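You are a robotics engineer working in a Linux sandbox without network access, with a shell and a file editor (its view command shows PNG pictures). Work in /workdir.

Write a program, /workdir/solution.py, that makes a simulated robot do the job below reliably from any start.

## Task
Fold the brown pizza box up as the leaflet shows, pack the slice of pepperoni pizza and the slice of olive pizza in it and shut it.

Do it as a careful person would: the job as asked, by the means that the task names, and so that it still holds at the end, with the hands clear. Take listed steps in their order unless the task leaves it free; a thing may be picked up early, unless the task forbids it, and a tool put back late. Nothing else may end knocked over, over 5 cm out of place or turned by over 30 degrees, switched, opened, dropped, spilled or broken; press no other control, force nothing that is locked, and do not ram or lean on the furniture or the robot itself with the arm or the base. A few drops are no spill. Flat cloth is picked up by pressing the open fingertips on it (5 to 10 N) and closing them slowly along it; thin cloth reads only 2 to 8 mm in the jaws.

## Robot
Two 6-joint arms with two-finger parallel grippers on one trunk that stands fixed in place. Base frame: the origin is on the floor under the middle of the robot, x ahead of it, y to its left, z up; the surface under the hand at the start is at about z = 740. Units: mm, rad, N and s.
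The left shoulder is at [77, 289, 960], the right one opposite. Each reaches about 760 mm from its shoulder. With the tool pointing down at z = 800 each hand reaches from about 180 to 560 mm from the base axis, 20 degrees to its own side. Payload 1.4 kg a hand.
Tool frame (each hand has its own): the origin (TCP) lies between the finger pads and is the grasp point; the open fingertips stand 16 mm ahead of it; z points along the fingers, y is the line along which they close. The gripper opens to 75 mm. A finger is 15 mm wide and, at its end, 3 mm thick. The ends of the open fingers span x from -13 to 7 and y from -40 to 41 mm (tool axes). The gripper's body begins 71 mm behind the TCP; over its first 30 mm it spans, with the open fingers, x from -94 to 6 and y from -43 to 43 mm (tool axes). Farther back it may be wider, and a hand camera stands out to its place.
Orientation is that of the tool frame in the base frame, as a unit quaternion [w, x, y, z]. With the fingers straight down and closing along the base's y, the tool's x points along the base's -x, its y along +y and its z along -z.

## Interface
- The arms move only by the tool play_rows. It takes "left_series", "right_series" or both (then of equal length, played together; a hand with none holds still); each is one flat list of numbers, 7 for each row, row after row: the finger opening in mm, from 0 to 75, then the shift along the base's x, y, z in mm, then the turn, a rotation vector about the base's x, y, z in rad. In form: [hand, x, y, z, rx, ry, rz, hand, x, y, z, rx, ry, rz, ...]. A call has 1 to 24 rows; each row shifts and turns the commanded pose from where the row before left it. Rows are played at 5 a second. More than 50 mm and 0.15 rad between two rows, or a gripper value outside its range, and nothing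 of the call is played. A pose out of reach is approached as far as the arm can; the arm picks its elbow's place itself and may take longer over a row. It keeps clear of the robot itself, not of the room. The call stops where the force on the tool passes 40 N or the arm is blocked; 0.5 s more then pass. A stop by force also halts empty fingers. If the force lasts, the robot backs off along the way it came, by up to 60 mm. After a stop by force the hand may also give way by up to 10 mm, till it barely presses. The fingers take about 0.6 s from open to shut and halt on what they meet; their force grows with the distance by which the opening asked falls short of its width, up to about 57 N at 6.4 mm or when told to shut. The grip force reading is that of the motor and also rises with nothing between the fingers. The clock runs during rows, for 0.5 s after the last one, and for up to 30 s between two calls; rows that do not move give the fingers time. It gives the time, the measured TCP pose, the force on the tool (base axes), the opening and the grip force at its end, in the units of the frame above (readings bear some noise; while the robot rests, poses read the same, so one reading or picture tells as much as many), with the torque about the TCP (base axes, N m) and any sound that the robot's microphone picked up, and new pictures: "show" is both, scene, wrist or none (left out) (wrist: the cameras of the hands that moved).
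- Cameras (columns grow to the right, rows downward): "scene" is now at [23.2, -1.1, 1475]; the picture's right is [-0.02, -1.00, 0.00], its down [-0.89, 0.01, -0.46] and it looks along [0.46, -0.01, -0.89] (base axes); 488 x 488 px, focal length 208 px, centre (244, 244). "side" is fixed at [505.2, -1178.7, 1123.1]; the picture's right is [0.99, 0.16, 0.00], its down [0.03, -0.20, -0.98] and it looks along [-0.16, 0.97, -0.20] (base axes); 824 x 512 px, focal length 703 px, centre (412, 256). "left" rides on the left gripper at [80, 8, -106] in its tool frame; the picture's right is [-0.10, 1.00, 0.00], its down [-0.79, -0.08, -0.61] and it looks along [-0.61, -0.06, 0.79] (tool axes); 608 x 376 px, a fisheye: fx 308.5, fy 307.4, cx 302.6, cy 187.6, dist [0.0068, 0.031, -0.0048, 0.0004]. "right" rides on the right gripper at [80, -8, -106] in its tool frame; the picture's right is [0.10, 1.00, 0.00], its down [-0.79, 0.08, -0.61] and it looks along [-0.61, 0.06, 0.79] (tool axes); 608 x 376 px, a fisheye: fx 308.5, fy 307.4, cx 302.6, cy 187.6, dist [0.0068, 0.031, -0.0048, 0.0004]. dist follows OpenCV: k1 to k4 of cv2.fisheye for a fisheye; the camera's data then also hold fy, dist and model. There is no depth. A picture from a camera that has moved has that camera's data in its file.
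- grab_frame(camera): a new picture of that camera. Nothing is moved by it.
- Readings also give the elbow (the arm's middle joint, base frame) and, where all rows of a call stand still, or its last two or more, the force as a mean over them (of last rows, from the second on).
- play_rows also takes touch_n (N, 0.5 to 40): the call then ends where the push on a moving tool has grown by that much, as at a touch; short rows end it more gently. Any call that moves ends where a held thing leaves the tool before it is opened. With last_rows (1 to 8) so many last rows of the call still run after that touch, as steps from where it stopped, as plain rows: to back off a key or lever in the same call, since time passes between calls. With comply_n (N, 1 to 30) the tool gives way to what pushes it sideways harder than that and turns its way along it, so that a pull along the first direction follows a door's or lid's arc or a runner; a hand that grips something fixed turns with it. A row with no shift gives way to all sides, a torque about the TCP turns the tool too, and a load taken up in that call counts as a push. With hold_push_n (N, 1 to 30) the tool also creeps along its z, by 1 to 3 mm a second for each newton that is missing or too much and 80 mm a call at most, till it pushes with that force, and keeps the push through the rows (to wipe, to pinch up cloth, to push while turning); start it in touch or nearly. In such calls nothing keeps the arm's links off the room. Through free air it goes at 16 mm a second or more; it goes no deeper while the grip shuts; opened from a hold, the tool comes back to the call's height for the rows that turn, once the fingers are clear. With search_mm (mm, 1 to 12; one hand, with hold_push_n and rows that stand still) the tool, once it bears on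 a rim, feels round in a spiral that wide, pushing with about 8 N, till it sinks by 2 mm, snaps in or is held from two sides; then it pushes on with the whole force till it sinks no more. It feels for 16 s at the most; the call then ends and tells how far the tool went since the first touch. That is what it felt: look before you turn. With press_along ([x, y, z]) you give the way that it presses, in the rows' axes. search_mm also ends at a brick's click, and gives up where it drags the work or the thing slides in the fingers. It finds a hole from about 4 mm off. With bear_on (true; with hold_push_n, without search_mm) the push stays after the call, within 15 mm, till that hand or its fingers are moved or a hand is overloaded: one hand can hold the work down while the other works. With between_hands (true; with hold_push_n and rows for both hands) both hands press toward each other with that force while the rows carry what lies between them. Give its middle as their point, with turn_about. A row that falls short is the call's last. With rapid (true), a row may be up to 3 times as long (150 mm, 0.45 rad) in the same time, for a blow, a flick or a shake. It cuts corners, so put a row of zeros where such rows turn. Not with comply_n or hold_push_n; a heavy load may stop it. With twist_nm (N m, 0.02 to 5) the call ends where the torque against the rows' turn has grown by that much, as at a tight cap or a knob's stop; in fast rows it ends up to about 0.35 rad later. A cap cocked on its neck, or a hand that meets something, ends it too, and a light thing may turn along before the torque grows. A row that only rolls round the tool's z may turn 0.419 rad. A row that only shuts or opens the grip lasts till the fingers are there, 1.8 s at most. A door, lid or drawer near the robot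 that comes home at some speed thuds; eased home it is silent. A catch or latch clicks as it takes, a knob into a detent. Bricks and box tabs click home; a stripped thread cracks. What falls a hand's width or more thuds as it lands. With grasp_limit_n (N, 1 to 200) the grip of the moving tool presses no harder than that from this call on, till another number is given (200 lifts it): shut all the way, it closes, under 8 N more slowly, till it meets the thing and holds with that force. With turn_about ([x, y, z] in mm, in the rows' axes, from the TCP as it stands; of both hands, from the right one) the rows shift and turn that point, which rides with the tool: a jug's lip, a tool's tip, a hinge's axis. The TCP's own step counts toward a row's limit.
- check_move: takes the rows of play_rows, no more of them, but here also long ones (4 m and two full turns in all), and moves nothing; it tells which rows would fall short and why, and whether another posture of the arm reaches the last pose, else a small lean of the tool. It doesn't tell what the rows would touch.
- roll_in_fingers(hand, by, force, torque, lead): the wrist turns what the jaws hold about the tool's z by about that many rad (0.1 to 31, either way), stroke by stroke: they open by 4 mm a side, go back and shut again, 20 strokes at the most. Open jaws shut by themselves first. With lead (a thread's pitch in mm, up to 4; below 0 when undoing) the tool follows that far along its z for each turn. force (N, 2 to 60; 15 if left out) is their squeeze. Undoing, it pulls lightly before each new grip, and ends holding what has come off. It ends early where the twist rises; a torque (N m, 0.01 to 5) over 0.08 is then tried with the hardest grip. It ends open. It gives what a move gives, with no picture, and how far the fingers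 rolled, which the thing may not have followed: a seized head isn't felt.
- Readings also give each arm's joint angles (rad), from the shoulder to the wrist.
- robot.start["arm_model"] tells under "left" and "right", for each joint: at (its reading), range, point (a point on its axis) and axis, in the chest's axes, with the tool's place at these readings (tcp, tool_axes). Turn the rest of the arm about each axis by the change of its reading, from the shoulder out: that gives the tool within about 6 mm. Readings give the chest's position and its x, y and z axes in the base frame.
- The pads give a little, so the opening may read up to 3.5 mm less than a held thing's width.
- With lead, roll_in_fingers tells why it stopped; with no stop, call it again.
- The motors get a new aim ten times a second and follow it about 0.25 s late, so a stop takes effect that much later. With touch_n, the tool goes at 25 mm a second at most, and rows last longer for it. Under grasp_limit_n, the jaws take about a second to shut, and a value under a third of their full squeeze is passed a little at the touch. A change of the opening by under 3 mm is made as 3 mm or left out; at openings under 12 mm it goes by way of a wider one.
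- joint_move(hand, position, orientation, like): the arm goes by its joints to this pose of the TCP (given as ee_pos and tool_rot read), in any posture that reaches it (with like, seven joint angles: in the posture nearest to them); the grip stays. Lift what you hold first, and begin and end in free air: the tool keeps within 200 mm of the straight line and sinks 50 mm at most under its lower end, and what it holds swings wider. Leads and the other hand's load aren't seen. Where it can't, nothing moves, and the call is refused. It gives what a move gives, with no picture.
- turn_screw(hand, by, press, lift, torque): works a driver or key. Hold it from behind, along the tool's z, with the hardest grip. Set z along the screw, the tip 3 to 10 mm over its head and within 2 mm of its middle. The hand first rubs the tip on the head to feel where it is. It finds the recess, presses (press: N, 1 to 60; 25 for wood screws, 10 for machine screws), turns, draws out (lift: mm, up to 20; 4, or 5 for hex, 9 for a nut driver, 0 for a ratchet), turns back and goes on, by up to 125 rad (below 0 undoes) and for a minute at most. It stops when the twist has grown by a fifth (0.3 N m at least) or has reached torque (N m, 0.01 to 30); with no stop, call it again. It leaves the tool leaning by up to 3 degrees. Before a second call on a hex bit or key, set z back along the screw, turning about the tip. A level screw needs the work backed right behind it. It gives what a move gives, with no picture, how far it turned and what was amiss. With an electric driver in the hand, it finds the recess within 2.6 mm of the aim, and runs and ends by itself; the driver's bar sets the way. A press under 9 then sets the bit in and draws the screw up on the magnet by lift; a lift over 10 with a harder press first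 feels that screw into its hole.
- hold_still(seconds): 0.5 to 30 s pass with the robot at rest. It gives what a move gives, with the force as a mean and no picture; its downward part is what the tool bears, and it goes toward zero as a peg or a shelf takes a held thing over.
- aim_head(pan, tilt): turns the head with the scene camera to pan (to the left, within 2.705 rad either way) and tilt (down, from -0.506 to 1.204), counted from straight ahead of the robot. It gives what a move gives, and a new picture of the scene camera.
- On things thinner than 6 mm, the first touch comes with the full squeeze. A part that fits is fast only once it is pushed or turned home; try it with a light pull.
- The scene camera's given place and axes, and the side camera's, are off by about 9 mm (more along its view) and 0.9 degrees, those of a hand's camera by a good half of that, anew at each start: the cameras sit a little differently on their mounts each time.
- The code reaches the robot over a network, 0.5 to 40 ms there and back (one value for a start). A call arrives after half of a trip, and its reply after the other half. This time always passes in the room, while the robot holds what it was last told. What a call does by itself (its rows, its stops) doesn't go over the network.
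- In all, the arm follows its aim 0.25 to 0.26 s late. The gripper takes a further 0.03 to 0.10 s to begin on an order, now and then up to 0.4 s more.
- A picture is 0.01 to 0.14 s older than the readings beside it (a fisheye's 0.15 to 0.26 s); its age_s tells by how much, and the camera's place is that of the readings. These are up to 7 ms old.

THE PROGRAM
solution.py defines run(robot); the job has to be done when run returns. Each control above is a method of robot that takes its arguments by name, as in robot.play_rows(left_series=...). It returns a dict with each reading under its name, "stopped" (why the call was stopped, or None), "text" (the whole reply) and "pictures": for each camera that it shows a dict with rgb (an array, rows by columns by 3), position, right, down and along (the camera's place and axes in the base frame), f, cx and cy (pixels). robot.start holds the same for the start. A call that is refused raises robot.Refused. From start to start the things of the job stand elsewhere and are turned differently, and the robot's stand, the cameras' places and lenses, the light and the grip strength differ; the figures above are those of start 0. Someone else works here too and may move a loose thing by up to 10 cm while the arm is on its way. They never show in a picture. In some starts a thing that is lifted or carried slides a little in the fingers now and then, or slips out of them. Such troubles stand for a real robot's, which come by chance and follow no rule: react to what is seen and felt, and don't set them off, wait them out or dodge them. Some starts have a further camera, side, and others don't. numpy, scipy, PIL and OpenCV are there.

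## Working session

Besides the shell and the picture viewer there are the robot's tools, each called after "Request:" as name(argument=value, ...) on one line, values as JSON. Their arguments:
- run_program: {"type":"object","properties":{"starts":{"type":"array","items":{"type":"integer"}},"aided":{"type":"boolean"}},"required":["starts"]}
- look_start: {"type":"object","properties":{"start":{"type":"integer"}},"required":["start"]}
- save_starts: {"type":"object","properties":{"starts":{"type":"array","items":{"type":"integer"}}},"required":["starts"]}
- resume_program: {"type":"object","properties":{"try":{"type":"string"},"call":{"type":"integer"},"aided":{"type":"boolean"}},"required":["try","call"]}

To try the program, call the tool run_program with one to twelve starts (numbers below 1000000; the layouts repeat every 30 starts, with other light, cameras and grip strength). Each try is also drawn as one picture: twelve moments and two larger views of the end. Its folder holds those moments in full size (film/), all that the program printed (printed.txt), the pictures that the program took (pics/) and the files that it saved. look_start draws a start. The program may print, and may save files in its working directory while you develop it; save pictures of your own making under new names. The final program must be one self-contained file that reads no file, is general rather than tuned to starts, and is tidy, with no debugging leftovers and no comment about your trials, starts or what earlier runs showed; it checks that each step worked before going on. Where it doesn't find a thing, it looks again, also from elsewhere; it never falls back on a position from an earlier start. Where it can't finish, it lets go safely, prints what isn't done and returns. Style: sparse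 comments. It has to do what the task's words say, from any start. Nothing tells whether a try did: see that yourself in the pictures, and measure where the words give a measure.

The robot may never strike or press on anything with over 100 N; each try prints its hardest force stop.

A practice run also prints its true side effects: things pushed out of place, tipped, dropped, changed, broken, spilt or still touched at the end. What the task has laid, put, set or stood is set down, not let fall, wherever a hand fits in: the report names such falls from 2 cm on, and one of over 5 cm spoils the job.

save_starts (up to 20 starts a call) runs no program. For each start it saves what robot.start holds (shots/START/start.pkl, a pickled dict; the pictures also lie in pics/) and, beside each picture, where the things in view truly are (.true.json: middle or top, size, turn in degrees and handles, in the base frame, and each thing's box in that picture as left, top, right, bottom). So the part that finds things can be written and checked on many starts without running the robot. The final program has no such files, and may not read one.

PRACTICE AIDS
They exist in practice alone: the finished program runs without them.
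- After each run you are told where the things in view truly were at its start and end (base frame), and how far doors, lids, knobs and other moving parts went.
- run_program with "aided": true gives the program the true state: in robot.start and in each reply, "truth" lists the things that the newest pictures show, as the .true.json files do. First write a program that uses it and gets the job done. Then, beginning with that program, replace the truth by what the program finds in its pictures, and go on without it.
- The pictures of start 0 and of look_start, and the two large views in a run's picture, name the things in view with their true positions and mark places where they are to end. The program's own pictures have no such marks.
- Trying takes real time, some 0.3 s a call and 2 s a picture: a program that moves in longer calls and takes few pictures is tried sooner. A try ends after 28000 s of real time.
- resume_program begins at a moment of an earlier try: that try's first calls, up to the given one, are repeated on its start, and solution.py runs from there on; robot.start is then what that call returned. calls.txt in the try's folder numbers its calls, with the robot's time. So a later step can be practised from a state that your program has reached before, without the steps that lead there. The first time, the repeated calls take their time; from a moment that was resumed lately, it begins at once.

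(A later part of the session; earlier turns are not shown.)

```bash
cd /workdir && cat src/c_find.py src/c_track.py
```

```text
BOARD = vec(70, 120, 12)
SHEET = vec(135, 210, 265)
SLICE_TOP, SLICE_LENGTH, SLICE_TAPER = 12.0, 99.0, rad(18.5)
TOPPINGS = np.array([[0, -9, 0], [-11.5, 16.5, 0], [10.5, 14.5, 0]])


def grid(*axes):
    return np.stack(np.meshgrid(*axes, indexing="ij"), -1).reshape(-1, len(axes)).astype(float)


def placed(places, points):
    """Points of a thing in the base frame, for stacked places (x, y, turn) on the table."""
    x, y, angle = (np.asarray(places)[..., i, None] for i in range(3))
    c, s, (u, v, w) = np.cos(angle), np.sin(angle), points.T
    return np.stack([x + c * u - s * v, y + s * u + c * v, TABLE + w + 0 * x], -1)


def within(frame, place):
    """A place as seen from another one."""
    return (place - frame) @ turn(Z, frame[2])


def apart(a, b):
    return np.hypot(norm((a - b)[..., :2], axis=-1), 150 * wrap((a - b)[..., 2]))


def best_place(score, seeds, spread, known=None):
    """Climb from the best seeds to the highest score; a known place stays unless clearly beaten."""
    random = np.random.default_rng(0)
    marks = np.concatenate([score(part) for part in np.array_split(seeds, len(seeds) // 1000 + 1)])
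    places = seeds[np.argsort(-marks)[:16]]
    for share in 0.62 ** np.arange(8):
        strays = np.r_[np.zeros((1, 3)), random.normal(0, share, (40, 3)) * spread]
        tried = places[:, None] + strays
        marks = score(tried)
        keep = np.argsort(-marks.max(1))[:len(places) * 2 // 3 + 1]
        places = tried[keep, marks[keep].argmax(1)]
    if known is not None and marks.max() < max(score(known) + 0.3, 0.55):
        return known, score(known)
    return places[0], marks.max()


def contrast(view, image, inner, outer):
    """A score of places: how much more the image holds at the inner points than at the outer."""
    def mean(places, points):
        return view.pick(image, placed(places, points)).mean(-1)

    return lambda places: (mean(places, inner) - mean(places, outer)) / 2


def find_box(view, folds):
    shadow = np.zeros((200, 200), "u1")
    for name, (p, r) in panel_frames(None, folds).items():
        corners = p + PANELS[name][3] @ r.T
        cv2.fillPoly(shadow, [np.int32(np.round(corners[:, :2] / 5 + 100))], 1)
    depth = cv2.blur(shadow.astype("f4"), (11, 11))
    inner, outer = (np.c_[np.argwhere(band)[::13, ::-1] * 5.0 - 500, np.zeros(-(-band.sum() // 13))]
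                    for band in ((shadow > 0) & (depth < 0.99), (shadow == 0) & (depth > 0.01)))
    seeds = grid(np.arange(175, 700, 30), np.arange(-500, 550, 30), rad(np.arange(-180, 180, 10)))
    return best_place(contrast(view, view.brown, inner, outer), seeds, vec(12, 12, 0.07))


def find_board(view, frames, known=None):
    brown = view.brown.copy()
    for name, (p, r) in frames.items():
        view.paint(brown, p + PANELS[name][3] @ r.T, 0)
    spots = grid(np.arange(-77, 78, 14), np.arange(-127.5, 128, 15), BOARD[2:])
    depth = (BOARD - np.abs(spots))[:, :2].min(1)
    score = contrast(view, brown, spots[(depth > 0) & (depth < 25)], spots[depth < 0])
    seeds = grid(np.arange(175, 800, 25), np.arange(-550, 550, 25), rad(np.arange(0, 180, 18)))
    return best_place(score, seeds, vec(10, 10, 0.12), known)


def find_leaflet(views, known=None):
    """The middle of the foot of the white sheet that leans beyond the work."""
    rim = np.array([[t, side, 0, side] for t in np.linspace(0.05, 0.9, 7) for side in (-1, 1)]
                   + [[0, t, -1, 0] for t in np.linspace(-0.95, 0.95, 16)]
                   + [[1, t, 1, 0] for t in np.linspace(-0.9, 0.9, 6)])
    plane = np.array([SHEET * vec(1, 0, 1), SHEET * Y])
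    spots, out = rim[:, :2] @ plane, rim[:, 2:] @ unit(plane)
    whites = [np.where(view.free & (view.brown < 0), np.log(view.smooth.min(2) + 10), np.nan)
              for view in views]

    def score(places):
        total = 0
        for view, white in zip(views, whites):
            for width in (5, 14):
                inner, outer = (view.pick(white, placed(places, spots + side * width * out), np.nan)
                                for side in (-1, 1))
                total += np.nan_to_num(np.clip((inner - outer) / 0.2, -0.3, 1)).mean(-1) / 2
        return total

    seeds = grid(np.arange(400, 900, 20), np.arange(-400, 600, 40), rad(np.arange(-48, 49, 6)))
    return best_place(score, seeds, vec(10, 20, 0.05), known)


def board_block(place):
    return block(vec(*place[:2], TABLE), turn(Z, place[2]), -BOARD, BOARD + SLICE_TOP * Z)


def leaflet_block(place):
    r = turn(Z, place[2]) @ turn(Y, np.arctan2(SHEET[0], SHEET[2]))
    return block(vec(*place[:2], TABLE), r, (-6, -SHEET[1] - 15, 0), (150, SHEET[1] + 15, 305))


def find_table_edge(view, place):
    """A point on the table's near edge, or where the trunk hides the table, and its normal."""
    light, middle = np.log(view.smooth[..., 2] + 20), vec(*place[:2], TABLE)
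    plain = cv2.erode(view.free * (view.brown < 0.9), np.ones((5, 5), "u1"))
    reach, found = np.arange(50, max(place[0] - 170, 60), 1.5), []
    for angle in rad(np.arange(-4, 4.1, 0.25)):
        normal = turn(Z, angle) @ -X
        lines = (middle + reach[:, None, None] * normal
                 + np.linspace(place[1] - 500, place[1] + 330, 150)[:, None] * cross(Z, normal))
        pixels, seen = view.pixel(lines), view.pick(plain, lines) > 0
        across = 1.5 * unit(view.pixel(lines + normal) - pixels)
        before, step, after = np.abs(np.diff(
            [cv2.blur(sample(light, pixels + by * across), (5, 1)) for by in (-3, -1, 1, 3)], axis=0))
        share = (seen & (step > before + after / 2 + 0.03)).sum(1) / (seen.sum(1) + 15)
        found += [(far - 80 * mark, far, angle) for far, mark in zip(reach, share) if mark > 0.5]
        if angle == 0:
            found.append((np.inf, reach[view.pick(view.free, lines).sum(1) > 15].max(initial=50), 0))
    _, far, angle = min(found)
    normal = turn(Z, angle) @ -X
    return middle + far * normal, normal


def slice_pattern(kind):
    """Points on a slice's top, and how light its cheese, crust and toppings are there."""
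    spots = grid(np.arange(-33, 34, 2.2), np.arange(-48, 50, 2.2), [0])
    tipped = spots + Y * SLICE_LENGTH / 2
    radius = norm(tipped, axis=1)
    beyond = np.abs(tipped[:, 0]) * np.cos(SLICE_TAPER) - tipped[:, 1] * np.sin(SLICE_TAPER)
    nearest = norm(spots[:, None] - TOPPINGS, axis=2).min(1)
    topping = nearest < 9.5 if kind == "pepperoni" else np.abs(nearest - 4.4) < 2
    light = np.where(topping, -1.3, np.interp(radius, [81, 83, 86, 89], [0, -0.9, -0.8, -0.35]))
    keep = (beyond < -1) & (radius < 95)
    return spots[keep], unit(light[keep] - light[keep].mean())


def find_slice(view, kind, floor, middle, span):
    """The place of a slice that lies on a floor of that height, and how well it matches."""
    spots, pattern = slice_pattern(kind)
    spots = spots + Z * (floor + SLICE_TOP)
    green = np.log(view.smooth[..., 1] + 10)
    steps = np.arange(-span, span, 2.0)
    ground = grid(middle[0] + steps, middle[1] + steps, [TABLE + floor + SLICE_TOP])
    flat = view.pick(np.where(view.free, green, 0), ground).reshape(len(steps), -1)
    dark = cv2.morphologyEx(flat, cv2.MORPH_BLACKHAT, np.ones((15, 15), "u1"))
    dark = gaussian_filter(dark, 2.5)
    peaks = np.where(dark == cv2.dilate(dark, np.ones((7, 7), "u1")), dark, 0).ravel()
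    seeds = [[*(ground[i] - turn(Z, angle) @ TOPPINGS[0])[:2], angle]
             for i in np.argsort(-peaks)[:40] for angle in rad(np.arange(-180, 180, 10))]

    def score(places):
        seen = view.pick(green, placed(places, spots))
        seen = seen - seen.mean(-1, keepdims=True)
        return seen @ pattern / np.sqrt(dot(seen, seen) + 0.01 * len(spots))

    return best_place(score, np.array(seeds), vec(2, 2, 0.08))
def edge_samples(step=5.0):
    """Points on the cut edges and creases: panel, place, direction, and the panel across."""
    names, rows = list(PANELS), []
    for name, (parent, point, out, outline) in PANELS.items():
        children = [child for child in HINGES if PANELS[child][0] == name]
        for a, b in zip(outline, np.roll(outline, -1, 0)):
            if any(max(abs((v - PANELS[c][1]) @ PANELS[c][2]) for v in (a, b)) < 0.1
                   for c in children):
                continue
            crease = parent and max(abs((v - point) @ out) for v in (a, b)) < 0.1
            count = int(norm(b - a) / step)
            for t in (np.arange(count) + 0.5) / max(count, 1):
                rows.append([names.index(name), *(a + (b - a) * t), *unit(b - a),
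                             names.index(parent) if crease else -1])
    rows = np.array(rows)
    return rows[:, 0].astype(int), rows[:, 1:4], rows[:, 4:7], rows[:, 7].astype(int)


def carried_by(name):
    return [] if name == "base" else [name] + carried_by(PANELS[name][0])


SAMPLES = edge_samples()
CARRIES = np.array([[hinge in carried_by(name) for hinge in HINGES] for name in PANELS])
HULLS = [cv2.convexHull(panel[3][:, :2].astype("f4"))[:, 0].astype(float)
         for panel in PANELS.values()]
OUTWARDS = [(np.roll(hull, -1, 0) - hull) @ np.array([[0, -1], [1, 0]]) for hull in HULLS]
RIMS = [np.vstack([np.linspace(a, b, int(norm(b - a) / 20) + 1, endpoint=False)
                   for a, b in zip(outline, np.roll(outline, -1, 0))])
        for *_, outline in PANELS.values()]
OUTLINE, GROOVE, FLUTES, STEP = range(4)
Fit = namedtuple("Fit", "mark quality x cov missed")
RIDGE = [list(PANELS).index(name) for name in ("top", "inner")]


def cast(frames, origin, rays):
    """How far along each ray each panel lies; inf where the ray misses it."""
    hits = []
    for (p, r), hull, outward in zip(frames.values(), HULLS, OUTWARDS):
        start, way = (origin - p) @ r, r.T @ rays.T
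        far = -start[2] / (way[2] + 1e-12)
        spot = start[:2, None] + way[:2] * far
        within = (outward @ spot <= dot(hull, outward)[:, None]).all(0)
        hits.append(np.where(within & (far > 0), far, np.inf))
    return np.array(hits).T


def sample(image, pixels):
    u = pixels.astype("f4").reshape(len(pixels), -1, 2)
    return cv2.remap(image, u, None, cv2.INTER_LINEAR,
                     borderMode=cv2.BORDER_REPLICATE).reshape(pixels.shape[:-1])


def silhouette(view, frames):
    mask = np.zeros(view.free.shape, "u1")
    for (p, r), rim in zip(frames.values(), RIMS):
        cv2.fillPoly(mask, [np.int32(view.pixel(p + rim @ r.T) * 8 + 0.5)], 1, shift=3)
    return mask


class Edges:
    """The edges of the box that a view should show: outlines, flat creases and edges over card."""

    def __init__(self, view, frames, without=(), border=5):
        panel, spot, way, across = SAMPLES
        origins, rots = (np.array(v) for v in zip(*frames.values()))
        point = origins[panel] + np.einsum("nij,nj->ni", rots[panel], spot)
        keep = view.inside(view.pixel(point), border) & (view.pick(view.free, point) >= (border > 0))
        keep &= ~CARRIES[:, [HINGES.index(hinge) for hinge in without]].any(1)[panel]
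        panel, point, way, across = panel[keep], point[keep], way[keep], across[keep]
        along, normal = np.einsum("nij,nj->ni", rots[panel], way), rots[panel][:, :, 2]
        out, sight = cross(along, normal), unit(view.p - point)
        facing, hits, rows = dot(sight, normal), cast(frames, view.p, -sight), np.arange(len(panel))
        hits[rows, panel] = hits[rows, np.where(across < 0, panel, across)] = np.inf
        seen = hits.min(1) > norm(point - view.p, axis=1) - 1.5
        flat = (across >= 0) & (dot(normal, rots[across][:, :, 2]) > 0.97)
        bent, aside = (across >= 0) & ~flat, unit(cross(along, sight))
        point = point + np.where(bent[:, None], aside, normal) * np.sign(facing)[:, None] * CARD / 2
        pixel = view.pixel(point)
        slopes = (view.pixel(point[:, None] + 0.1 * np.eye(3)) - pixel[:, None]) * 10
        run = np.einsum("nij,ni->nj", slopes, along)
        side = unit(run) @ np.array([[0, 1], [-1, 0]])
        side *= np.sign(np.einsum("nij,ni,nj->n", slopes, out, side))[:, None]
        gain = np.einsum("nij,nj->ni", slopes, side)
        beyond = view.ray(pixel + side * (2 + 5 * norm(gain, axis=1))[:, None])
        outline = ~flat & np.isinf(cast(frames, view.p, beyond).min(1))
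        raised = (across < 0) & (point[:, 2] > TABLE + 9)
        keep = seen & (outline | raised | flat & ~np.isin(panel, RIDGE))
        keep &= (np.abs(facing) > 0.12) | raised & (dot(sight, out) > 0)
        cut = np.abs(dot(gain, normal)) * CARD * (dot(sight, out) > 0) * (across < 0)
        kind = np.select([flat, raised & (cut > 2) & (np.abs(way[:, 1]) > 0.7), outline],
                         [GROOVE, FLUTES, OUTLINE], STEP)
        self.panel, self.point, self.pixel, self.side = panel[keep], point[keep], pixel[keep], side[keep]
        self.run, self.gain, self.outline, self.kind = run[keep], gain[keep], outline[keep], kind[keep]
        self.wide = np.where(flat, np.maximum(4 * dot(gain, out), 2), cut)[keep]

    def strength(self, view, offsets):
        """How much the picture looks like each edge at some offsets across it."""
        def at(image, shift, along=(-1.7, 0, 1.7)):
            moved = (offsets[own] + np.reshape(shift, (-1, 1)))[..., None] * self.side[own, None]
            return np.array([sample(image, (self.pixel + self.run * by)[own, None] + moved) for by in along])

        def light(shift):
            return at(view.light, shift).mean(0)

        def warmth(shift):
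            return at(view.warmth, shift).mean(0)

        marks = np.zeros(offsets.shape)
        for kind in set(self.kind):
            own = self.kind == kind
            wide = self.wide[own]
            if kind == OUTLINE:
                marks[own] = (warmth(-1) - warmth(1)) / (light(-3) + 20) * (light(4 + wide) > 55)
                continue
            if kind == GROOVE:
                middle = (light(0) + light(wide / 4) + light(-wide / 4)) / 3
                change = 4 * (np.minimum(light(-wide), light(wide)) - middle)
            elif kind == FLUTES:
                band = np.array([at(view.light, wide * share, range(-4, 5)) for share in (0.2, 0.5, 0.8)])
                middle, change = band.mean((0, 1)), 1.5 * band.std(1).mean(0)
            else:
                middle, change = light(0), np.abs(light(-1) - light(1))
            marks[own] = change / (middle + 20) * (warmth(wide / 3 - 1) > 0.25 * middle)
        return marks

    def match(self, view, reach):
        """Search across each edge for its place in the picture."""
        steps = np.linspace(-1, 1, 41 if reach.max() > 6 else 21)
        offsets = reach[:, None] * steps
        score = self.strength(view, offsets)
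        best, rows = (score * (1 - 0.3 * steps ** 2)).argmax(1), np.arange(len(reach))
        found = (score[rows, best] > 0.1) & (np.abs(steps[best]) < 1) & ((self.kind == OUTLINE) | (reach < 12))
        return offsets[rows, best], found


def likeness(view, frames, grooves=True):
    """How well the box in that state explains the picture, in pixels of edge."""
    edges = Edges(view, frames)
    offsets = np.tile(np.linspace(-2.5, 2.5, 5), (len(edges.kind), 1))
    support = np.clip(edges.strength(view, offsets).max(1) / 0.2, 0, 1) - 0.5
    lengths = 5 * norm(edges.run, axis=1) * (grooves | (edges.kind != GROOVE))
    return support @ lengths + view.brown[silhouette(view, frames) > 0].sum() / 6


def misfit(view, frames):
    """The share of the box's outline at which card is missing or runs on."""
    mask, size = silhouette(view, frames), np.ones((11, 11), "u1")
    inner, outer = cv2.erode(mask, size), cv2.dilate(mask, size)
    inner, outer = view.tint[inner > cv2.erode(inner, None)], view.tint[cv2.dilate(outer, None) > outer]
    return ((inner < -0.7).sum() + (outer > 1.3).sum() + 30) / (np.count_nonzero(np.r_[inner, outer]) + 30)


def slide_to_fit(view, place, folds, doubtful, span):
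    """The place within a span at which the box's outline fits the picture best."""
    edges = Edges(view, panel_frames(place, folds), doubtful, -span * 3)
    spots, gain = edges.point[edges.outline], edges.gain[edges.outline]
    spots, out = (spots - vec(*place[:2], TABLE)) @ turn(Z, place[2]), unit(gain) @ turn(Z, place[2])
    if len(spots) < 20:
        return place
    size, step = vec(1, 1, 1 / 170), max(8, span / 7)
    widths = np.resize([2.5, 5, step], len(spots))[:, None]
    fit = contrast(view, view.brown, spots - out * widths, spots + out * widths)
    seeds = place + grid(*[np.arange(-span, span + 1, step)] * 3) * size
    return best_place(lambda places: fit(places) - norm((places - place) / size, axis=-1) / span / 50,
                      seeds, size * step / 2)[0]


class Tracker:
    """A Kalman filter over the box's place and folds and the errors of arms and cameras."""

    PLACE, FOLDS = slice(0, 3), slice(3, 17)
    CAMERAS = {"left": slice(17, 44), "right": slice(44, 71), "scene": slice(71, 77)}

    def __init__(self, arms):
        self.arms, self.fixed = arms, set(HINGES)
        spread = np.r_[15, 15, 0.05, np.full(14, 1e-3), Arm.SPREAD, Arm.SPREAD,
                       9, 9, 14, np.full(3, 0.015)]
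        self.adopt(np.r_[np.zeros(17), Arm.MEAN, Arm.MEAN, np.zeros(6)], np.diag(spread ** 2))

    def adopt(self, x, cov):
        self.x, self.cov = x, cov
        for side, arm in self.arms.items():
            arm.errors = x[self.CAMERAS[side]].copy()

    @property
    def place(self):
        return self.x[self.PLACE].copy()

    @property
    def folds(self):
        return self.x[self.FOLDS].copy()

    def frames(self):
        return panel_frames(self.x[self.PLACE], self.x[self.FOLDS])

    def angle(self, name):
        return deg(self.x[3 + HINGES.index(name)])

    def spread(self, name):
        return deg(np.sqrt(np.diag(self.cov)[3 + HINGES.index(name)]))

    def expect(self, name, angle, spread):
        i = 3 + HINGES.index(name)
        self.x[i], self.cov[i], self.cov[:, i] = rad(angle), 0, 0
        self.cov[i, i] = rad(spread) ** 2
        self.fixed = self.fixed - {name} if spread else self.fixed | {name}

    def loosen(self, shift):
        self.cov[:3, :3] += np.diag(vec(shift, shift, shift / 150) ** 2)

    def camera(self, view, x):
        errors, play = x[self.CAMERAS[view.name]], np.r_[x[77:], np.zeros(6)][:6]
        if view.name in self.arms:
            arm = self.arms[view.name]
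            return arm.camera(arm.q + play, errors)
        return view.given[0] + errors[:3], rot_exp(errors[3:]) @ view.given[1]

    def aim(self, view):
        view.p, view.r = self.camera(view, self.x)
        return view

    def camera_twists(self, view, x):
        p, r = self.camera(view, x)
        twists = np.zeros((len(x), 6))
        for i in [*range(77)[self.CAMERAS[view.name]], *range(77, len(x))]:
            p1, r1 = self.camera(view, x + 1e-4 * (np.arange(len(x)) == i))
            spin = rot_log(r1 @ r.T) / 1e-4
            twists[i] = -np.r_[(p1 - p) / 1e-4 + cross(p, spin), spin]
        return twists

    def jacobian(self, edges, frames, twists):
        """How each edge shifts across itself with the state."""
        twists[:3] = [*X, 0, 0, 0], [*Y, 0, 0, 0], [*cross(frames["base"][0], Z), *Z]
        for i, name in enumerate(HINGES):
            (p, r), (_, pivot, outward, _) = frames[name], PANELS[name]
            axis = r @ cross(outward, Z)
            twists[3 + i] = np.r_[cross(p + r @ pivot, axis), axis]
        jac = np.c_[edges.gain, cross(edges.point, edges.gain)] @ twists.T
        jac[:, self.FOLDS] *= CARRIES[edges.panel]
        return jac

    def update(self, view, hint, without=()):
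        """Fit the state to the edges in a picture, in which the box seems to have that place."""
        prior = np.r_[self.x, np.zeros(6)]
        cov = np.diag(np.r_[np.zeros(77), np.full(6, 0.002 ** 2)])
        cov[:77, :77] = self.cov
        root = np.linalg.cholesky(cov + 1e-14 * np.eye(83))
        x, twists = prior, self.camera_twists(view, prior)
        for share in (None, 0.8, 0.5, 0.3, 0.15, 0, 0):
            view.p, view.r = self.camera(view, x)
            frames = panel_frames(x[self.PLACE], x[self.FOLDS])
            edges = Edges(view, frames, without)
            if len(edges.panel) < 12:
                return edges.panel, edges.panel < 0
            slopes = self.jacobian(edges, frames, twists)
            jac = slopes @ root
            if share is None:
                shift = slopes[:, :3] @ (hint - x[:3])
                found, reach, miss = 1, 20, 0 * shift
            else:
                near = np.maximum(1.6 * norm(edges.gain, axis=1), 3)
                reach = np.maximum(np.minimum(norm(jac, axis=1), 7 * near) * share, near)
                miss, found = shift, _ = edges.match(view, reach)
            wanted = shift + slopes @ (x - prior)
            for power in (1, 1, 2, 2):
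                weight = found / (1 + (miss * 3 / reach) ** 2) ** power / (reach / 2) ** 2
                weight *= np.where(edges.kind == STEP, 0.3, 1)
                info = np.eye(83) + (jac.T * weight) @ jac
                step = np.linalg.solve(info, (jac.T * weight) @ wanted)
                miss = wanted - jac @ step
            x = prior + root @ step
        view.p, view.r = self.camera(view, x)
        self.adopt(x[:77], (root @ np.linalg.solve(info, root.T))[:77, :77])
        return edges.panel, found & (np.abs(miss) < reach / 2)

    def calibrate(self, view, span):
        """Learn a camera's errors from a picture of the box at rest, if it fits."""
        before = self.x, self.cov
        _, good = self.update(view, slide_to_fit(self.aim(view), self.place, self.folds, (), span))
        if good.sum() / (len(good) + 5) - 2 * misfit(view, self.frames()) > 0.4:
            return True
        self.adopt(*before)
        return False

    def scan(self, view, hinge):
        """Try a fold at every angle, and take the one that the picture speaks for."""
        folds, usual, spread = self.folds, self.angle(hinge), self.spread(hinge)
        angles, marks = np.r_[usual, np.arange(0, 118, 3)], []
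        for angle in angles:
            folds[HINGES.index(hinge)] = rad(angle)
            marks.append(likeness(view, panel_frames(self.place, folds), False))
        marks = marks - 8 * np.log1p(((angles - usual) / max(spread, 3)) ** 2)
        self.x[3 + HINGES.index(hinge)] = rad(angles[marks.argmax()])
        return self.angle(hinge)

    def explain(self, view, place, hinges):
        """Starting from a place, search for the doubtful folds, and fit all to the edges."""
        self.loosen(norm((place - self.place) * vec(1, 1, 150)))
        self.x[:3], before = place, (np.r_[place, self.x[3:]], self.cov.copy())
        if hinges:
            self.update(view, place, hinges)
            place, angles = self.place, [self.scan(view, hinge) for hinge in hinges]
            self.adopt(*before)
            for hinge, angle in zip(hinges, angles):
                self.expect(hinge, angle, max(self.spread(hinge), 6))
        panels, good = self.update(view, place)
        missed = [hinge for i, hinge in enumerate(HINGES, 1) if hinge not in self.fixed
                  and 4 + good[panels == i].sum() < 0.55 * (panels == i).sum()]
        quality = good.sum() / (len(good) + 5) - 2 * misfit(view, self.frames())
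        return Fit(likeness(view, self.frames()), quality, self.x, self.cov, missed)

    def locate(self, view, hinges=(), held=False):
        """Find the box in a picture, first near where it was; tells how well that went."""
        for i, hinge in enumerate(HINGES, 3):
            self.cov[i, i] += rad(0.3 + (self.x[i] > 0.1)) ** 2 * (hinge not in self.fixed)
        start = self.x, self.cov

        def attempt(best, span, hinges):
            self.adopt(start[0].copy(), start[1].copy())
            place = best.x[:3] if best else self.place
            if span:
                place = slide_to_fit(self.aim(view), self.place, self.folds, hinges, span)
            fit = self.explain(view, place, hinges)
            return best if best and best.mark + 30 + span > fit.mark else fit

        best = attempt(None, 0, hinges)
        for span, enough in [(16, 0.75)] if held else [(32, 0.75), (126, 0.5)]:
            if best.quality < enough:
                best = attempt(best, span, hinges)
        if set(best.missed) - set(hinges) and not held:
            refolded = attempt(best, 0, [hinge for hinge in HINGES if hinge in (*hinges, *best.missed)])
            best = refolded if best.quality > 0.15 or refolded.quality > 0.5 else best
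        self.adopt(*(best[2:4] if best.quality > 0.3 else start))
        self.aim(view)
        return best.quality

    def recognise(self, view, states):
        """Which of some sets of folds the picture shows; None if it shows none of them."""
        start, fits = (self.x, self.cov), []
        for state in states:
            self.adopt(start[0].copy(), start[1].copy())
            for hinge, (angle, spread) in state.items():
                self.expect(hinge, angle, spread)
            if self.locate(view, held=True) > 0.3:
                fits.append((likeness(view, self.frames(), False), state, self.fixed, self.x, self.cov))
        _, state, self.fixed, *fit = max(fits, key=lambda fit: fit[0], default=(0, None, self.fixed, *start))
        self.adopt(*fit)
        return state

    def see_fingertips(self, view):
        """The open fingertips in the picture tell where the camera sits on the hand."""
        arm = self.arms[view.name]
        value = gaussian_filter(view.rgb.max(2).astype("f4"), 0.6)
        tips = np.array([[6, sign * (arm.width / 2 + 1), 0] for sign in (-1, 1)])

        def predict(x):
            view.p, view.r = self.camera(view, x)
            p, r = arm.pose(errors=x[self.CAMERAS[arm.side]])
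            return view.pixel(p + tips @ r.T).ravel()

        seen = []
        for u in predict(self.x).reshape(2, 2):
            left, top = int(u[0]) - 45, int(u[1]) - 45
            patch = cv2.resize(value[top:top + 110, left:left + 90], None, fx=4, fy=4,
                               interpolation=cv2.INTER_CUBIC)
            level = (np.percentile(patch[-40:], 10) + np.median(patch[:120])) / 2
            labels = cv2.connectedComponents((patch < level).astype("u1"))[1]
            rows, cols = np.nonzero(labels == np.bincount(labels[-1], minlength=2)[1:].argmax() + 1)
            if len(rows) < 500:
                return False
            end = (rows > rows.min() + 4) & (rows < rows.min() + 12)
            if rows.min() == 0 or not 4 < np.ptp(cols[end]) < 48:
                return False
            seen += [left + (cols[end].mean() + 0.5) / 4 - 0.5, top + rows.min() / 4 - 0.5]
        x = self.x
        for _ in range(3):
            now, jac = predict(x), np.zeros((4, 77))
            for i in range(77)[self.CAMERAS[arm.side]][21:]:
                jac[:, i] = (predict(x + 1e-4 * (np.arange(77) == i)) - now) / 1e-4
            error = seen - now + jac @ (x - self.x)
            doubt = np.linalg.inv(jac @ self.cov @ jac.T + 0.6 * np.eye(4))
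            gain = self.cov @ jac.T @ doubt
            x = self.x + gain @ error
        if error @ doubt @ error > 30:
            return False
        self.adopt(x, self.cov - gain @ jac @ self.cov)
        return True
```

```bash
cd /workdir && cat src/d_rig.py src/e_moves.py
```

```text
def attitude(heading, lean=(0, 0), pitch=0):
    """The tool pointing down; the wrist goes over by lean, and back from its heading by pitch."""
    over = rot_exp(rad(vec(-lean[1], lean[0], 0)))
    return over @ turn(Z, rad(heading)) @ DOWN @ turn(Y, -rad(pitch))


def block(p, r, low, high):
    low, high = vec(*low), vec(*high)
    return p + r @ (low + high) / 2, r, (high - low) / 2


def gap(balls, radii, blocks):
    """The least distance between each stack of balls and some blocks."""
    least = np.full(balls.shape[:-2], 1e3)
    for centre, r, half in blocks:
        d = np.abs((balls - centre) @ r) - half
        far = norm(np.maximum(d, 0), axis=-1) + np.minimum(d.max(-1), 0) - radii
        least = np.minimum(least, far.min(-1))
    return least


def gap_between(a, b):
    square = dot(a, a)[..., None] + dot(b, b)[..., None, :] - 2 * a @ b.swapaxes(-1, -2)
    return (np.sqrt(np.abs(square)) - Chain.RADII[:, None] - Chain.RADII).min((-1, -2))


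def card_blocks(frames):
    return [block(p, r, PANELS[name][3].min(0) - 1.4 * Z, PANELS[name][3].max(0) + 1.4 * Z)
            for name, (p, r) in frames.items()]


TRUNK = [block(np.zeros(3), np.eye(3), (-165, -435, 793), (165, 435, 860)),
         block(np.zeros(3), np.eye(3), (-100, -350, 860), (105, 350, 1500))]
TOP = block(np.zeros(3), np.eye(3), (0, -1e3, 0), (1e3, 1e3, TABLE))
SOFT = 4
PARKED = vec(-0.7, 0.05, 1.75, 1.34, 1.57, -0.7)
FINGER = np.vstack([grid((8, -8), (-2, 5), [2]), grid((8, -52), (-2, 24), [-48]),
                    grid((8, -94), (-2, 36), [-68])])


class Rig:
    """Both arms and the cameras."""

    def __init__(self, robot):
        self.robot = robot
        self.left, self.right = Arm(robot.start, "left"), Arm(robot.start, "right")
        self.arms = {"left": self.left, "right": self.right}
        self.box = Tracker(self.arms)
        self.things, self.edge, self.clicks = {}, (np.zeros(3), -X), 0
        self.random = np.random.default_rng(1)

    def other(self, arm):
        return self.right if arm is self.left else self.left

    def room(self, arm, q):
        """How much more than the usual distance the arm keeps from everything."""
        other, true = self.other(arm), arm.balls(q)
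        told = arm.chain.balls(q, arm.opening)
        return np.min([
            gap(told[..., :-6, :], Chain.RADII[:-6], TRUNK) - 22,
            gap_between(told, other.chain.balls(other.last_aim(), other.opening)) - 35,
            gap_between(true, other.balls(other.q_plan)) - 25,
            gap(true, Chain.RADII, [TOP, *self.things.values(), *card_blocks(self.box.frames())]) - 30],
            axis=0)

    def route(self, arm, goal):
        """Plan a clear way to some joint angles."""
        start, share = arm.q_plan, np.linspace(0, 1, 16)[:, None]
        ends = np.minimum(self.room(arm, np.array([start, goal])) - 3, 0)
        allowed = np.r_[ends[0] * (1 - share[:, 0]), ends[1] * share[:, 0]]
        for spread in (0.1, 0.25, 0.5, 0.8):
            stray = self.random.normal(0, spread, (120, 6)) * self.random.random((120, 1)) ** 0.5
            stray[0] = 0
            via = np.clip((start + goal) / 2 + stray, arm.chain.low + 0.25, arm.chain.high - 0.25)
            ways = np.concatenate([start + (via - start)[:, None] * share,
                                   via[:, None] + (goal - via)[:, None] * share], 1)
            clear = (self.room(arm, ways) >= allowed).all(1)
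            if clear.any():
                best = via[np.where(clear, norm(stray, axis=1), np.inf).argmin()]
                for a, b in ((start, best), (best, goal)):
                    count = int(np.abs(b - a).max() / 0.1) + 1
                    for t in np.arange(1, count + 1) / count:
                        arm.add(a + (b - a) * t)
                return
        raise Failed(f"there is no clear way for the {arm.side} arm")

    def play(self, **options):
        while any(arm.rows for arm in self.arms.values()):
            moving = {arm: list(arm.rows) for arm in self.arms.values() if arm.rows}
            count = min(24, max(len(rows) for rows in moving.values()))
            series = {arm.side + "_series": arm.series(count) for arm in moving}
            try:
                reply = self.read(self.robot.play_rows(**series, **options))
            except self.robot.Refused as refusal:
                reply = {"stopped": str(refusal)}
            if reply["stopped"] or any("out of reach" in key for key in reply):
                loose = re.search(r"row (\d+).*held thing left", reply["stopped"] or "")
                if not loose or any(arm.load for arm in moving):
                    for arm in self.arms.values():
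                        self.take_up(arm)
                        arm.forget_plan()
                    raise Failed(reply["stopped"] or "an arm fell short")
                for arm in self.arms.values():
                    rest = moving.get(arm, [])[int(loose[1]) - 1:] or [(arm.q_told, arm.opening)]
                    self.take_up(arm)
                    arm.resume(rest)

    def take_up(self, arm):
        """After a stop, tell the arm the pose that it has, so that its aim is known again."""
        arm.q_told = np.clip(arm.q, arm.chain.low + 0.03, arm.chain.high - 0.03)
        p, r = arm.told = arm.chain.pose(arm.q_told)
        with suppress(self.robot.Refused):
            self.read(self.robot.joint_move(
                hand=arm.side, position=(p - TIP * r[:, 2]).tolist(), like=np.insert(arm.q, 2, 0).tolist(),
                orientation=np.roll(Rotation.from_matrix(r).as_quat(), 1).tolist()))

    def read(self, reply):
        for arm in self.arms.values():
            arm.read(reply)
        self.clicks += str(reply.get("heard")).count("click")
        return reply

    def settle(self, arm, within=1.5):
        self.play()
        for _ in range(3):
            if norm(arm.lag()) < within:
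                break
            arm.trim()
            arm.wait(1)
            self.play()

    def insist(self, *arms):
        """Push a little harder where the card holds the fingers back."""
        self.play()
        for _ in range(2):
            if max(norm(arm.lag()) for arm in arms) < 3:
                break
            for arm in arms:
                force = np.clip(arm.push[:3] + arm.lag() * vec(0.17, 0.17, 0.35), -7, 7)
                arm.line(push=np.r_[force, arm.push[3:]])
                arm.wait(1)
            self.play()

    def clench(self, arm, force=200):
        """Shut the fingers till they meet something or each other."""
        for _ in range(8):
            before = arm.width
            arm.grip(0, 4)
            self.play(grasp_limit_n=force)
            if arm.width < 3.5 or abs(arm.width - before) < 1:
                break

    def move(self, arm, pose, place=None, **pace):
        pose = pose.at(self.box.place if place is None else place)
        arm.line(pose.p, pose.r, pose.opening, pose.push, **pace)

    def visit(self, arm, pose, place=None):
        pose = pose.at(self.box.place if place is None else place)
        goal, room = arm.solve(pose.p, pose.r)
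        if room < -0.25:
            raise Failed(f"a pose is out of the {arm.side} arm's reach")
        arm.push, arm.opening = np.zeros(6), pose.opening
        self.play()
        self.route(arm, goal)
        self.play(grasp_limit_n=SOFT if arm.load else 200)

    def park(self, arm):
        if np.abs(arm.q_plan - PARKED).max() > 0.02:
            arm.push = np.zeros(6)
            self.route(arm, PARKED)
            self.play()

    def picture(self, camera):
        """A new picture, in which the robot's own parts are marked."""
        view = self.box.aim(View(self.robot.grab_frame(camera=camera)["pictures"][camera], camera))
        around = unit(grid(*[(-1, 0, 1)] * 3))
        if camera == "scene":
            view.paint(view.free, TRUNK[0][0] + np.sign(around) * (TRUNK[0][2] + vec(8, 8, -20)) - 20 * Z, 0)
        for arm in self.arms.values():
            p, r = arm.pose()
            for side in (1, -1):
                view.paint(view.free, p + (FINGER + arm.width / 2 * Y) * vec(1, side, 1) @ r.T, 0)
            view.paint(view.free, p + grid((8, -45, -96), (-68, 0, 68), (-68, -90)) @ r.T, 0)
            if arm.side != camera:
                balls = arm.balls(arm.q)[:, None] + around * (Chain.RADII[:, None, None] + 4)
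                upper = arm.chain.frames(arm.q)[2][1:3, None] + 48 * around
                for part in (balls[8:13], balls[12:15], balls[[12, 15, 16, 17]], balls[17:23], upper):
                    view.paint(view.free, part.reshape(-1, 3), 0)
        return view
class Pose:
    """Fingertips, tool axes and opening in some frame, and the force and torque to press with."""

    def __init__(self, p, r, opening=0.0, force=(0, 0, 0), torque=(0, 0, 0)):
        self.p, self.r, self.opening, self.push = p, r, opening, vec(*force, *torque)

    def off(self, shift, opening=None):
        return Pose(self.p + shift, self.r, self.opening if opening is None else opening)

    def at(self, place):
        r = turn(Z, place[2])
        return Pose(vec(*place[:2], TABLE + CARD / 2) + r @ self.p, r @ self.r, self.opening,
                    r @ self.push[:3], r @ self.push[3:])


def upward(angle, sign=1):
    return vec(0, sign * np.cos(rad(angle)), np.sin(rad(angle)))


def along_folds(sign, lengths, angles):
    """A point on the outer face of the front (-1) or back (1) row of panels, and the way it folds."""
    sums = np.cumsum(angles)
    normal = upward(sums[-1] + 90, sign)
    point = sum(length * upward(angle, sign) for length, angle in zip(lengths, sums))
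    return sign * 91.5 * Y + point - normal * CARD / 2, normal


def on_inner(front, top, inner, reach):
    return along_folds(-1, (48.2, 6.8, reach), (front, top, inner))


def on_lid(back, lid, reach):
    return along_folds(1, (48.2, reach), (back, lid))


def on_flap(lid, flap, reach):
    return along_folds(1, (48.2, 173.1, reach), (90, lid, flap))


class Creaser:
    """One finger pins the card beside a crease while the other raises the panel beyond it."""

    def __init__(self, hinge, along, flip, pitch):
        _, point, self.out, _ = PANELS[hinge]
        self.axis, self.pitch = cross(self.out, Z), pitch
        self.point = point + along * self.axis + (6 * abs(np.sin(rad(pitch))) - CARD / 2) * Z
        self.heading = deg(np.arctan2(self.axis[1], self.axis[0])) + flip
        self.cost = abs(pitch) + abs(along) / 20

    @classmethod
    def ways(cls, hinge):
        return [cls(hinge, *way) for way in grid((-30, 0, 30), (0, 180), (-10, 0, 10, 20))]

    def pose(self, lean, width, back, height=CARD, opening=None, press=0, roll=0, pull=0, share=1):
        r = attitude(self.heading, self.out * lean, self.pitch)
        half = r[:, 1] * np.sign(r[:, 1] @ self.out) * (width / 2 + 1.25)
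        return Pose(self.point - back * self.out + height * Z + half, r,
                    width if opening is None else opening, -press * Z - pull * self.out,
                    cross(half * share, press * Z) + roll * self.axis)

    def views(self):
        """From straight above, a low fold looks like none; it shows better from beyond its edge."""
        return [Viewer(self.pose(0, 75, back, 75), back / 8) for back in (-20, 0, 22, 60)]

    def keys(self):
        return [self.pose(5.5, 75, 22, 75), self.pose(5.5, 75, 22, press=18, share=0),
                self.pose(-33, 62, 20, press=23, roll=270, pull=3),
                self.pose(-33, 50, 46, press=23, roll=250, pull=3),
                self.pose(-25, 28, 46, press=23, roll=-60, pull=3)]


class Sweeper:
    """The shut fingertips swing an ear in; only their very end touches it, low down."""

    EDGES = unit(grid((0, -0.88), (-0.25, 0.25), [-1]))

    def __init__(self, hinge, side_frame, heading, twist, lean):
        self.hinge, self.frame = hinge, side_frame
        self.heading, self.twist, self.lean = heading, twist, lean
        self.path = [self.pose(angle) for angle in np.linspace(-12, EAR_FOLD, 5)]
        self.cost = np.mean([deg(np.arccos(-pose.r[2, 2])) for pose in self.path]) / 3 + abs(twist) / 60

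    @classmethod
    def ways(cls, hinge, folds):
        frame = panel_frames(None, folds)[PANELS[hinge][0]]
        return [cls(hinge, frame, *way, lean) for way in grid(range(0, 360, 30), range(-90, 91, 45))
                for lean in ((0, 0), (0, 16), (0, -16), (0, -32), (-18, 0))]

    def pose(self, angle, force=1.4):
        _, point, out, _ = PANELS[self.hinge]
        (p, r), axis = self.frame, cross(out, Z)
        ear = r @ turn(axis, rad(angle))
        tool = attitude(self.heading + self.twist * angle / EAR_FOLD, self.lean)
        ahead = unit(r @ turn(axis, rad(max(angle, 15)))[:, 2] * vec(1, 1, 0))
        for _ in range(2):
            edge = max(self.EDGES @ tool.T, key=ahead.dot)
            over = np.arcsin(edge @ ahead) + rad(np.interp(angle, [45, 120], [3, -8]))
            tool = turn(unit(cross(ahead, edge)), max(0, over)) @ tool
        behind = CARD / 2 + np.abs(ear[:, 2] @ tool) @ vec(6, 2.5, 0)
        tip = p + r @ vec(99.5 * self.hinge[1], point[1], 0) + 46 * ear @ out - behind * ear[:, 2]
        return Pose(tip, tool, force=force * ear[:, 2])

    def hover(self, angle):
        return self.pose(angle).off(vec(16 * self.hinge[1], 0, 70))

    def keys(self):
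        return [self.hover(-12), *self.path]


class Presser:
    """The shut fingertips press on one spot."""

    LEANS = [(0, 0)] + [size * turn(Z, rad(angle))[:2, 0] for size in (18, 36)
                        for angle in range(0, 360, 45)]

    def __init__(self, spot, heading, lean, cost):
        self.spot, self.r, self.cost = spot, attitude(heading, lean), cost + norm(lean) / 12

    @classmethod
    def ways(cls, spots, best):
        return [cls(vec(*spot, 2), heading, lean, norm(spot - best[:2]) / 60)
                for spot in spots for heading in range(0, 360, 60) for lean in cls.LEANS]

    def clears_walls(self):
        hull = self.spot + (FINGER[:, None] * grid([1], (1, -1), (0.7, 1))).reshape(-1, 3) @ self.r.T
        return np.abs(hull[hull[:, 2] < 56, :2]).max() < 76

    def pose(self, height=0, force=0):
        return Pose(self.spot + height * Z, self.r, force=-force * Z)

    def keys(self):
        return [self.pose(0, 20)]


class Pincher:
    """Grips a side wall, or the doubled front wall, from above."""

    def __init__(self, wall, along, flip, lean):
        self.wall, self.along, self.flip, self.lean = wall, along, flip, lean
        self.cost = abs(lean) / 10

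    @classmethod
    def ways(cls, walls):
        return [cls(wall, *way) for wall in walls
                for way in grid((-35, 0, 35), (0, 180), (-30, -15, 0, 15, 30))]

    def pose(self, height, opening=0.0, force=(0, 0, 0), wall=None, aside=0):
        wall = wall or self.wall
        _, point, out, _ = PANELS[wall]
        axis = np.abs(cross(out, Z))
        p = point + axis * self.along + out * (aside - 3.4 * (wall == "front")) + height * Z
        return Pose(p, attitude(90 * axis[1] + self.flip, axis * self.lean), opening, force)

    def keys(self):
        return [self.pose(72, 45), self.pose(14)]


class SideHolder(Pincher):
    """Holds first one side wall, then the other, upright while the front wall is rolled."""

    @classmethod
    def ways(cls):
        ways = [cls(("side", -1), *way) for way in grid((22, 30, 38, 45, 55), (0, 180), (5, 15, 25, 33, 40))]
        for way in ways:
            way.cost = abs(way.lean - 15) / 10 + abs(way.along - 40) / 20
        return [way for way in ways if way.along + way.lean < (72 if way.flip else 40)]

    def keys(self):
        press, far = (0, -3, -20), ("side", 1)
        return [self.pose(28), *[self.pose(4, 0, press)] * 3, self.pose(72, 45),
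                self.pose(72, 45, wall=far), *[self.pose(4, 0, press, far)] * 3]


class Hoister(Pincher):
    """Lifts the lid by a wing, so near to its crease that only the back wall's crease gives."""

    @classmethod
    def ways(cls, wings):
        ways = []
        for wing, along, lean, top, last in product(wings, (-40, -20), (0, 20), (58, 66, 74), (25, 40)):
            ways.append(cls(wing, along, 180, lean))
            ways[-1].top, ways[-1].last, ways[-1].cost = top, last, along / 12 - top / 4
        return ways

    def raised(self, angle, force=0):
        spin, crease = turn(X, rad(angle)), PANELS["back"][1]
        r = attitude(270, (0, np.interp(angle, [0, self.top], [self.lean, self.last]) - angle))
        return Pose(crease + spin @ (self.pose(22).p - crease) + 8 * r[:, 2], r, force=force * spin[:, 2])

    def keys(self):
        return [self.pose(72, 45), *(self.raised(share * self.top, 3) for share in (0, 0.5, 1, 1))]


class Crosswise:
    """A hand whose jaws open along the box, so that its pads lie along the cross creases."""

    OFFSETS, PITCHES, USUAL = (-40, -20, 0, 20), (0, 10, 20, 30), (0, 0)

    def __init__(self, offset, flip, pitch):
        self.offset, self.flip, self.pitch = offset, flip, -pitch if flip else pitch
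        self.cost = abs(offset - self.USUAL[0]) / 15 + abs(pitch - self.USUAL[1]) / 5 + flip / 60

    @classmethod
    def ways(cls):
        return [cls(*way) for way in grid(cls.OFFSETS, (0, 180), cls.PITCHES)]

    def pose(self, point, lean, width=0.0, finger=0, force=(0, 0, 0), squeeze=0):
        """The front (-1) or the back (1) fingertip at a point."""
        half = finger * width / 2 * upward(-lean)
        p = point + self.offset * X - half + 6 * abs(np.sin(rad(self.pitch))) * upward(90 - lean)
        return Pose(p, attitude(self.flip, (0, lean), self.pitch), width - squeeze, force,
                    cross(half, Z * force[2]))


class Roller(Crosswise):
    """Raises the front wall and rolls the inner wall over the ears."""

    OFFSETS, PITCHES, USUAL = (-42, -22, 0, 20), (5, 15, 22, 29, 36), (-22, 15)

    @property
    def tab(self):
        return 2.7 * (abs(self.offset) > 30)

    def under(self, y, z, force=(0, 0, 0)):
        return self.pose(vec(0, y - self.tab, z), -36, force=force)

    def raising(self, angle):
        edge, normal = on_inner(angle, 8, 7, 44.5 + self.tab)
        return self.pose(edge - 12.5 * upward(max(angle + 15, 63), -1) - 2.5 * Y,
                         np.interp(angle, [10, 60], [-36, -30]),
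                         force=2.3 * normal + np.interp(angle, [10, 50], [2, 0]) * Y)

    def rolling(self, top, inner, reach, lean, force, width=None, squeeze=0):
        point, normal = on_inner(90.5, top, inner, reach)
        jaws = upward(-lean)
        point = point - 2.5 * jaws * (normal @ jaws > 0) - 1.5 * upward(90 - lean)
        width = width or max((point[1] + 92.9) / jaws[1], 8.4)
        return self.pose(point, lean, width, 1, normal * force if np.isscalar(force) else force, squeeze)

    def bent(self, out=0):
        """Drawn outward, the ridge creases further although the ears hold the inner wall up."""
        pose = self.rolling(46, 16, 32, -38, (0, -out, -7))
        pose.p += out * vec(0, -18, -9)
        return pose

    def rolled(self, angle):
        top = min(angle - 13, 97)
        return self.rolling(top, angle - top, np.interp(angle, [60, 100], [32, 39]),
                            np.interp(angle, [60, 100, 160], [-38, -30, 3]),
                            vec(0, 6, -4) + np.interp(angle, [100, 160], [0, 1]) * vec(0, -3, 2))

    def squeezing(self, lean, opening):
        return self.pose(vec(0, -92.9 + max(opening, 9) / 2, 14), lean, opening, force=(0, 1, -1))

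    def keys(self):
        return [self.under(-208, 6), self.raising(50), self.raising(90), *[self.bent()] * 3,
                self.rolled(110), self.rolled(160), self.rolled(160).off(60 * Z, 35)]


class Latcher:
    """The shut fingertips lie across the ridge of the front wall and press on it."""

    def __init__(self, along, heading, lean):
        self.along, self.r = along, attitude(heading, (-lean, 0))
        self.cost = abs(along) / 15 + abs(heading % 180 - 90) / 15 + lean / 5

    @classmethod
    def ways(cls):
        return [cls(*way) for way in grid((-30, 0, 30), (50, 90, 130, 230, 270, 310), (0, 12, 24))]

    def ridge(self, height, force=0):
        return Pose(vec(self.along, -86.5, 51.5 + height), self.r, force=-force * Z)

    def keys(self):
        return [self.ridge(30), self.ridge(0, 22)]


class Lowerer(Crosswise):
    """The shut fingers lift the end of the lid, bring it over, and then back the box up."""

    OFFSETS, PITCHES = (-40, -20, 0, 20, 40), (-15, 0, 10, 20, 30)

    def raising(self, back, lid=6):
        edge, normal = on_lid(back, lid, 173)
        depth = np.interp(back, [30, 70], [14, 30])
        return self.pose(edge - depth * upward(max(back + lid, 62)) + 2.5 * Y,
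                         np.interp(back, [30, 90], [35, 24]), force=1.2 * normal)

    def lowering(self, lid):
        point, normal = on_lid(90, lid, np.interp(lid, [6, 40], [143, 105]))
        return self.pose(point + 2.5 * Y, np.interp(lid, [6, 40], [24, 35]), force=2 * normal)

    def backing(self, force=0):
        return self.pose(vec(0, 95.5, 41), 35, force=-force * Y)

    def keys(self):
        return [self.raising(8).off(60 * upward(55)), self.raising(90), self.lowering(30),
                *[self.lowering(60)] * 2, *[self.backing(4)] * 3]


class Tucker(Crosswise):
    """Holds the front wall's ridge, tucks the flap in behind it and presses the lid down."""

    USUAL = 0, 5

    def holding(self):
        return self.pose(vec(0, -88, 49.6), -50, 9, 1, (0, 3.5, -18))

    def tucking(self, lid, flap, force):
        point, normal = on_flap(lid, flap, 24)
        pose = self.pose(point, -30, 34, -1)
        return Pose(pose.p, pose.r, 34, force * normal)

    def pressing(self, height, force=0):
        return self.pose(vec(0, -65, 49.6 + height), -15, force=-force * Z)

    def keys(self):
        return [*[self.holding()] * 4, self.tucking(57, 55, 0).off(vec(0, 0, 30)),
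                self.tucking(64, 80, 2.5), self.tucking(79, 101, 4), self.pressing(0, 6)]


class Server:
    """Takes a slice by its cut sides, next to its centre of weight, and lays it in the box."""

    def __init__(self, flip, pitch, lean, berth=None, cost=0):
        self.grip, self.berth = (flip, pitch, lean), berth
        self.r = attitude(flip - 90, (lean, 0), pitch)
        low = 3 + 4 * abs(np.sin(rad(pitch))) + 14 * abs(np.sin(rad(lean)))
        self.p = vec(0, 5 + pitch / 6 if flip else 11 - pitch / 6, low - CARD / 2)
        self.cost = cost or abs(pitch) / 8 + lean ** 2 / 16 + flip / 120

    @classmethod
    def ways(cls):
        return [cls(*way) for way in grid((0, 180), range(-20, 51, 10), range(-16, 17, 4))]

    def pose(self, place, floor, opening):
        """In the frame in which the slice has that place."""
        spin = turn(Z, place[2])
        return Pose(vec(*place[:2], floor) + spin @ self.p, spin @ self.r, opening)

    def hover(self, floor):
        return self.pose(np.zeros(3), floor + 12, 70).off(-55 * self.r[:, 2])

    def keys(self):
        if self.berth is None:
            return [self.hover(BOARD[2]), *(self.pose(np.zeros(3), floor, 70) for floor in (BOARD[2], 85))]
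        return [self.pose(self.berth, floor, 56) for floor in (CARD, 85)]


class Raker:
    """The parted fingertips draw a far slice nearer; x points from the shoulder to the slice."""

    def __init__(self, beyond, pull, pitch):
        self.beyond, self.pull, self.pitch, self.cost = beyond, pull, pitch, pitch / 4

    def pose(self, share, height):
        return Pose(self.beyond * X + share * self.pull + height * Z, attitude(0, pitch=self.pitch), 24)

    def keys(self):
        return [self.pose(0, 70), self.pose(0, 17), self.pose(1, 17), self.pose(1, 70)]


class Dragger:
    """The open fingertips press on the flat blank and slide it."""

    def __init__(self, spot, heading, pitch):
        self.spot, self.r, self.cost = spot, attitude(heading, pitch=pitch), pitch / 8

    @classmethod
    def ways(cls):
        return [cls(vec(*spot, 0), *way) for spot in grid((-35, 0, 35), (-35, 35))
                for way in grid(range(0, 360, 45), (0, 15, 30))]

    def pose(self, height, force=(0, 0, 0)):
        return Pose(self.spot + height * Z, self.r, 75, force)

    def keys(self):
        return [self.pose(72), self.pose(2, -8 * Z)]


class Viewer:
    """The hand's camera looks down at a spot."""

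    def __init__(self, pose, cost):
        self.pose, self.cost = pose, cost

    @classmethod
    def ways(cls, spot, distances):
        tools = [(attitude(heading, lean), norm(lean) / 8)
                 for heading in range(0, 360, 30) for lean in Presser.LEANS]
        return [cls(Pose(spot + r @ vec(0.42 * far - 28, 0, -far), r, 75), cost + far / 40)
                for r, cost in tools for far in distances if r[2] @ vec(0.4, 0, -0.92) > 0.7]

    def keys(self):
        return [self.pose]
```

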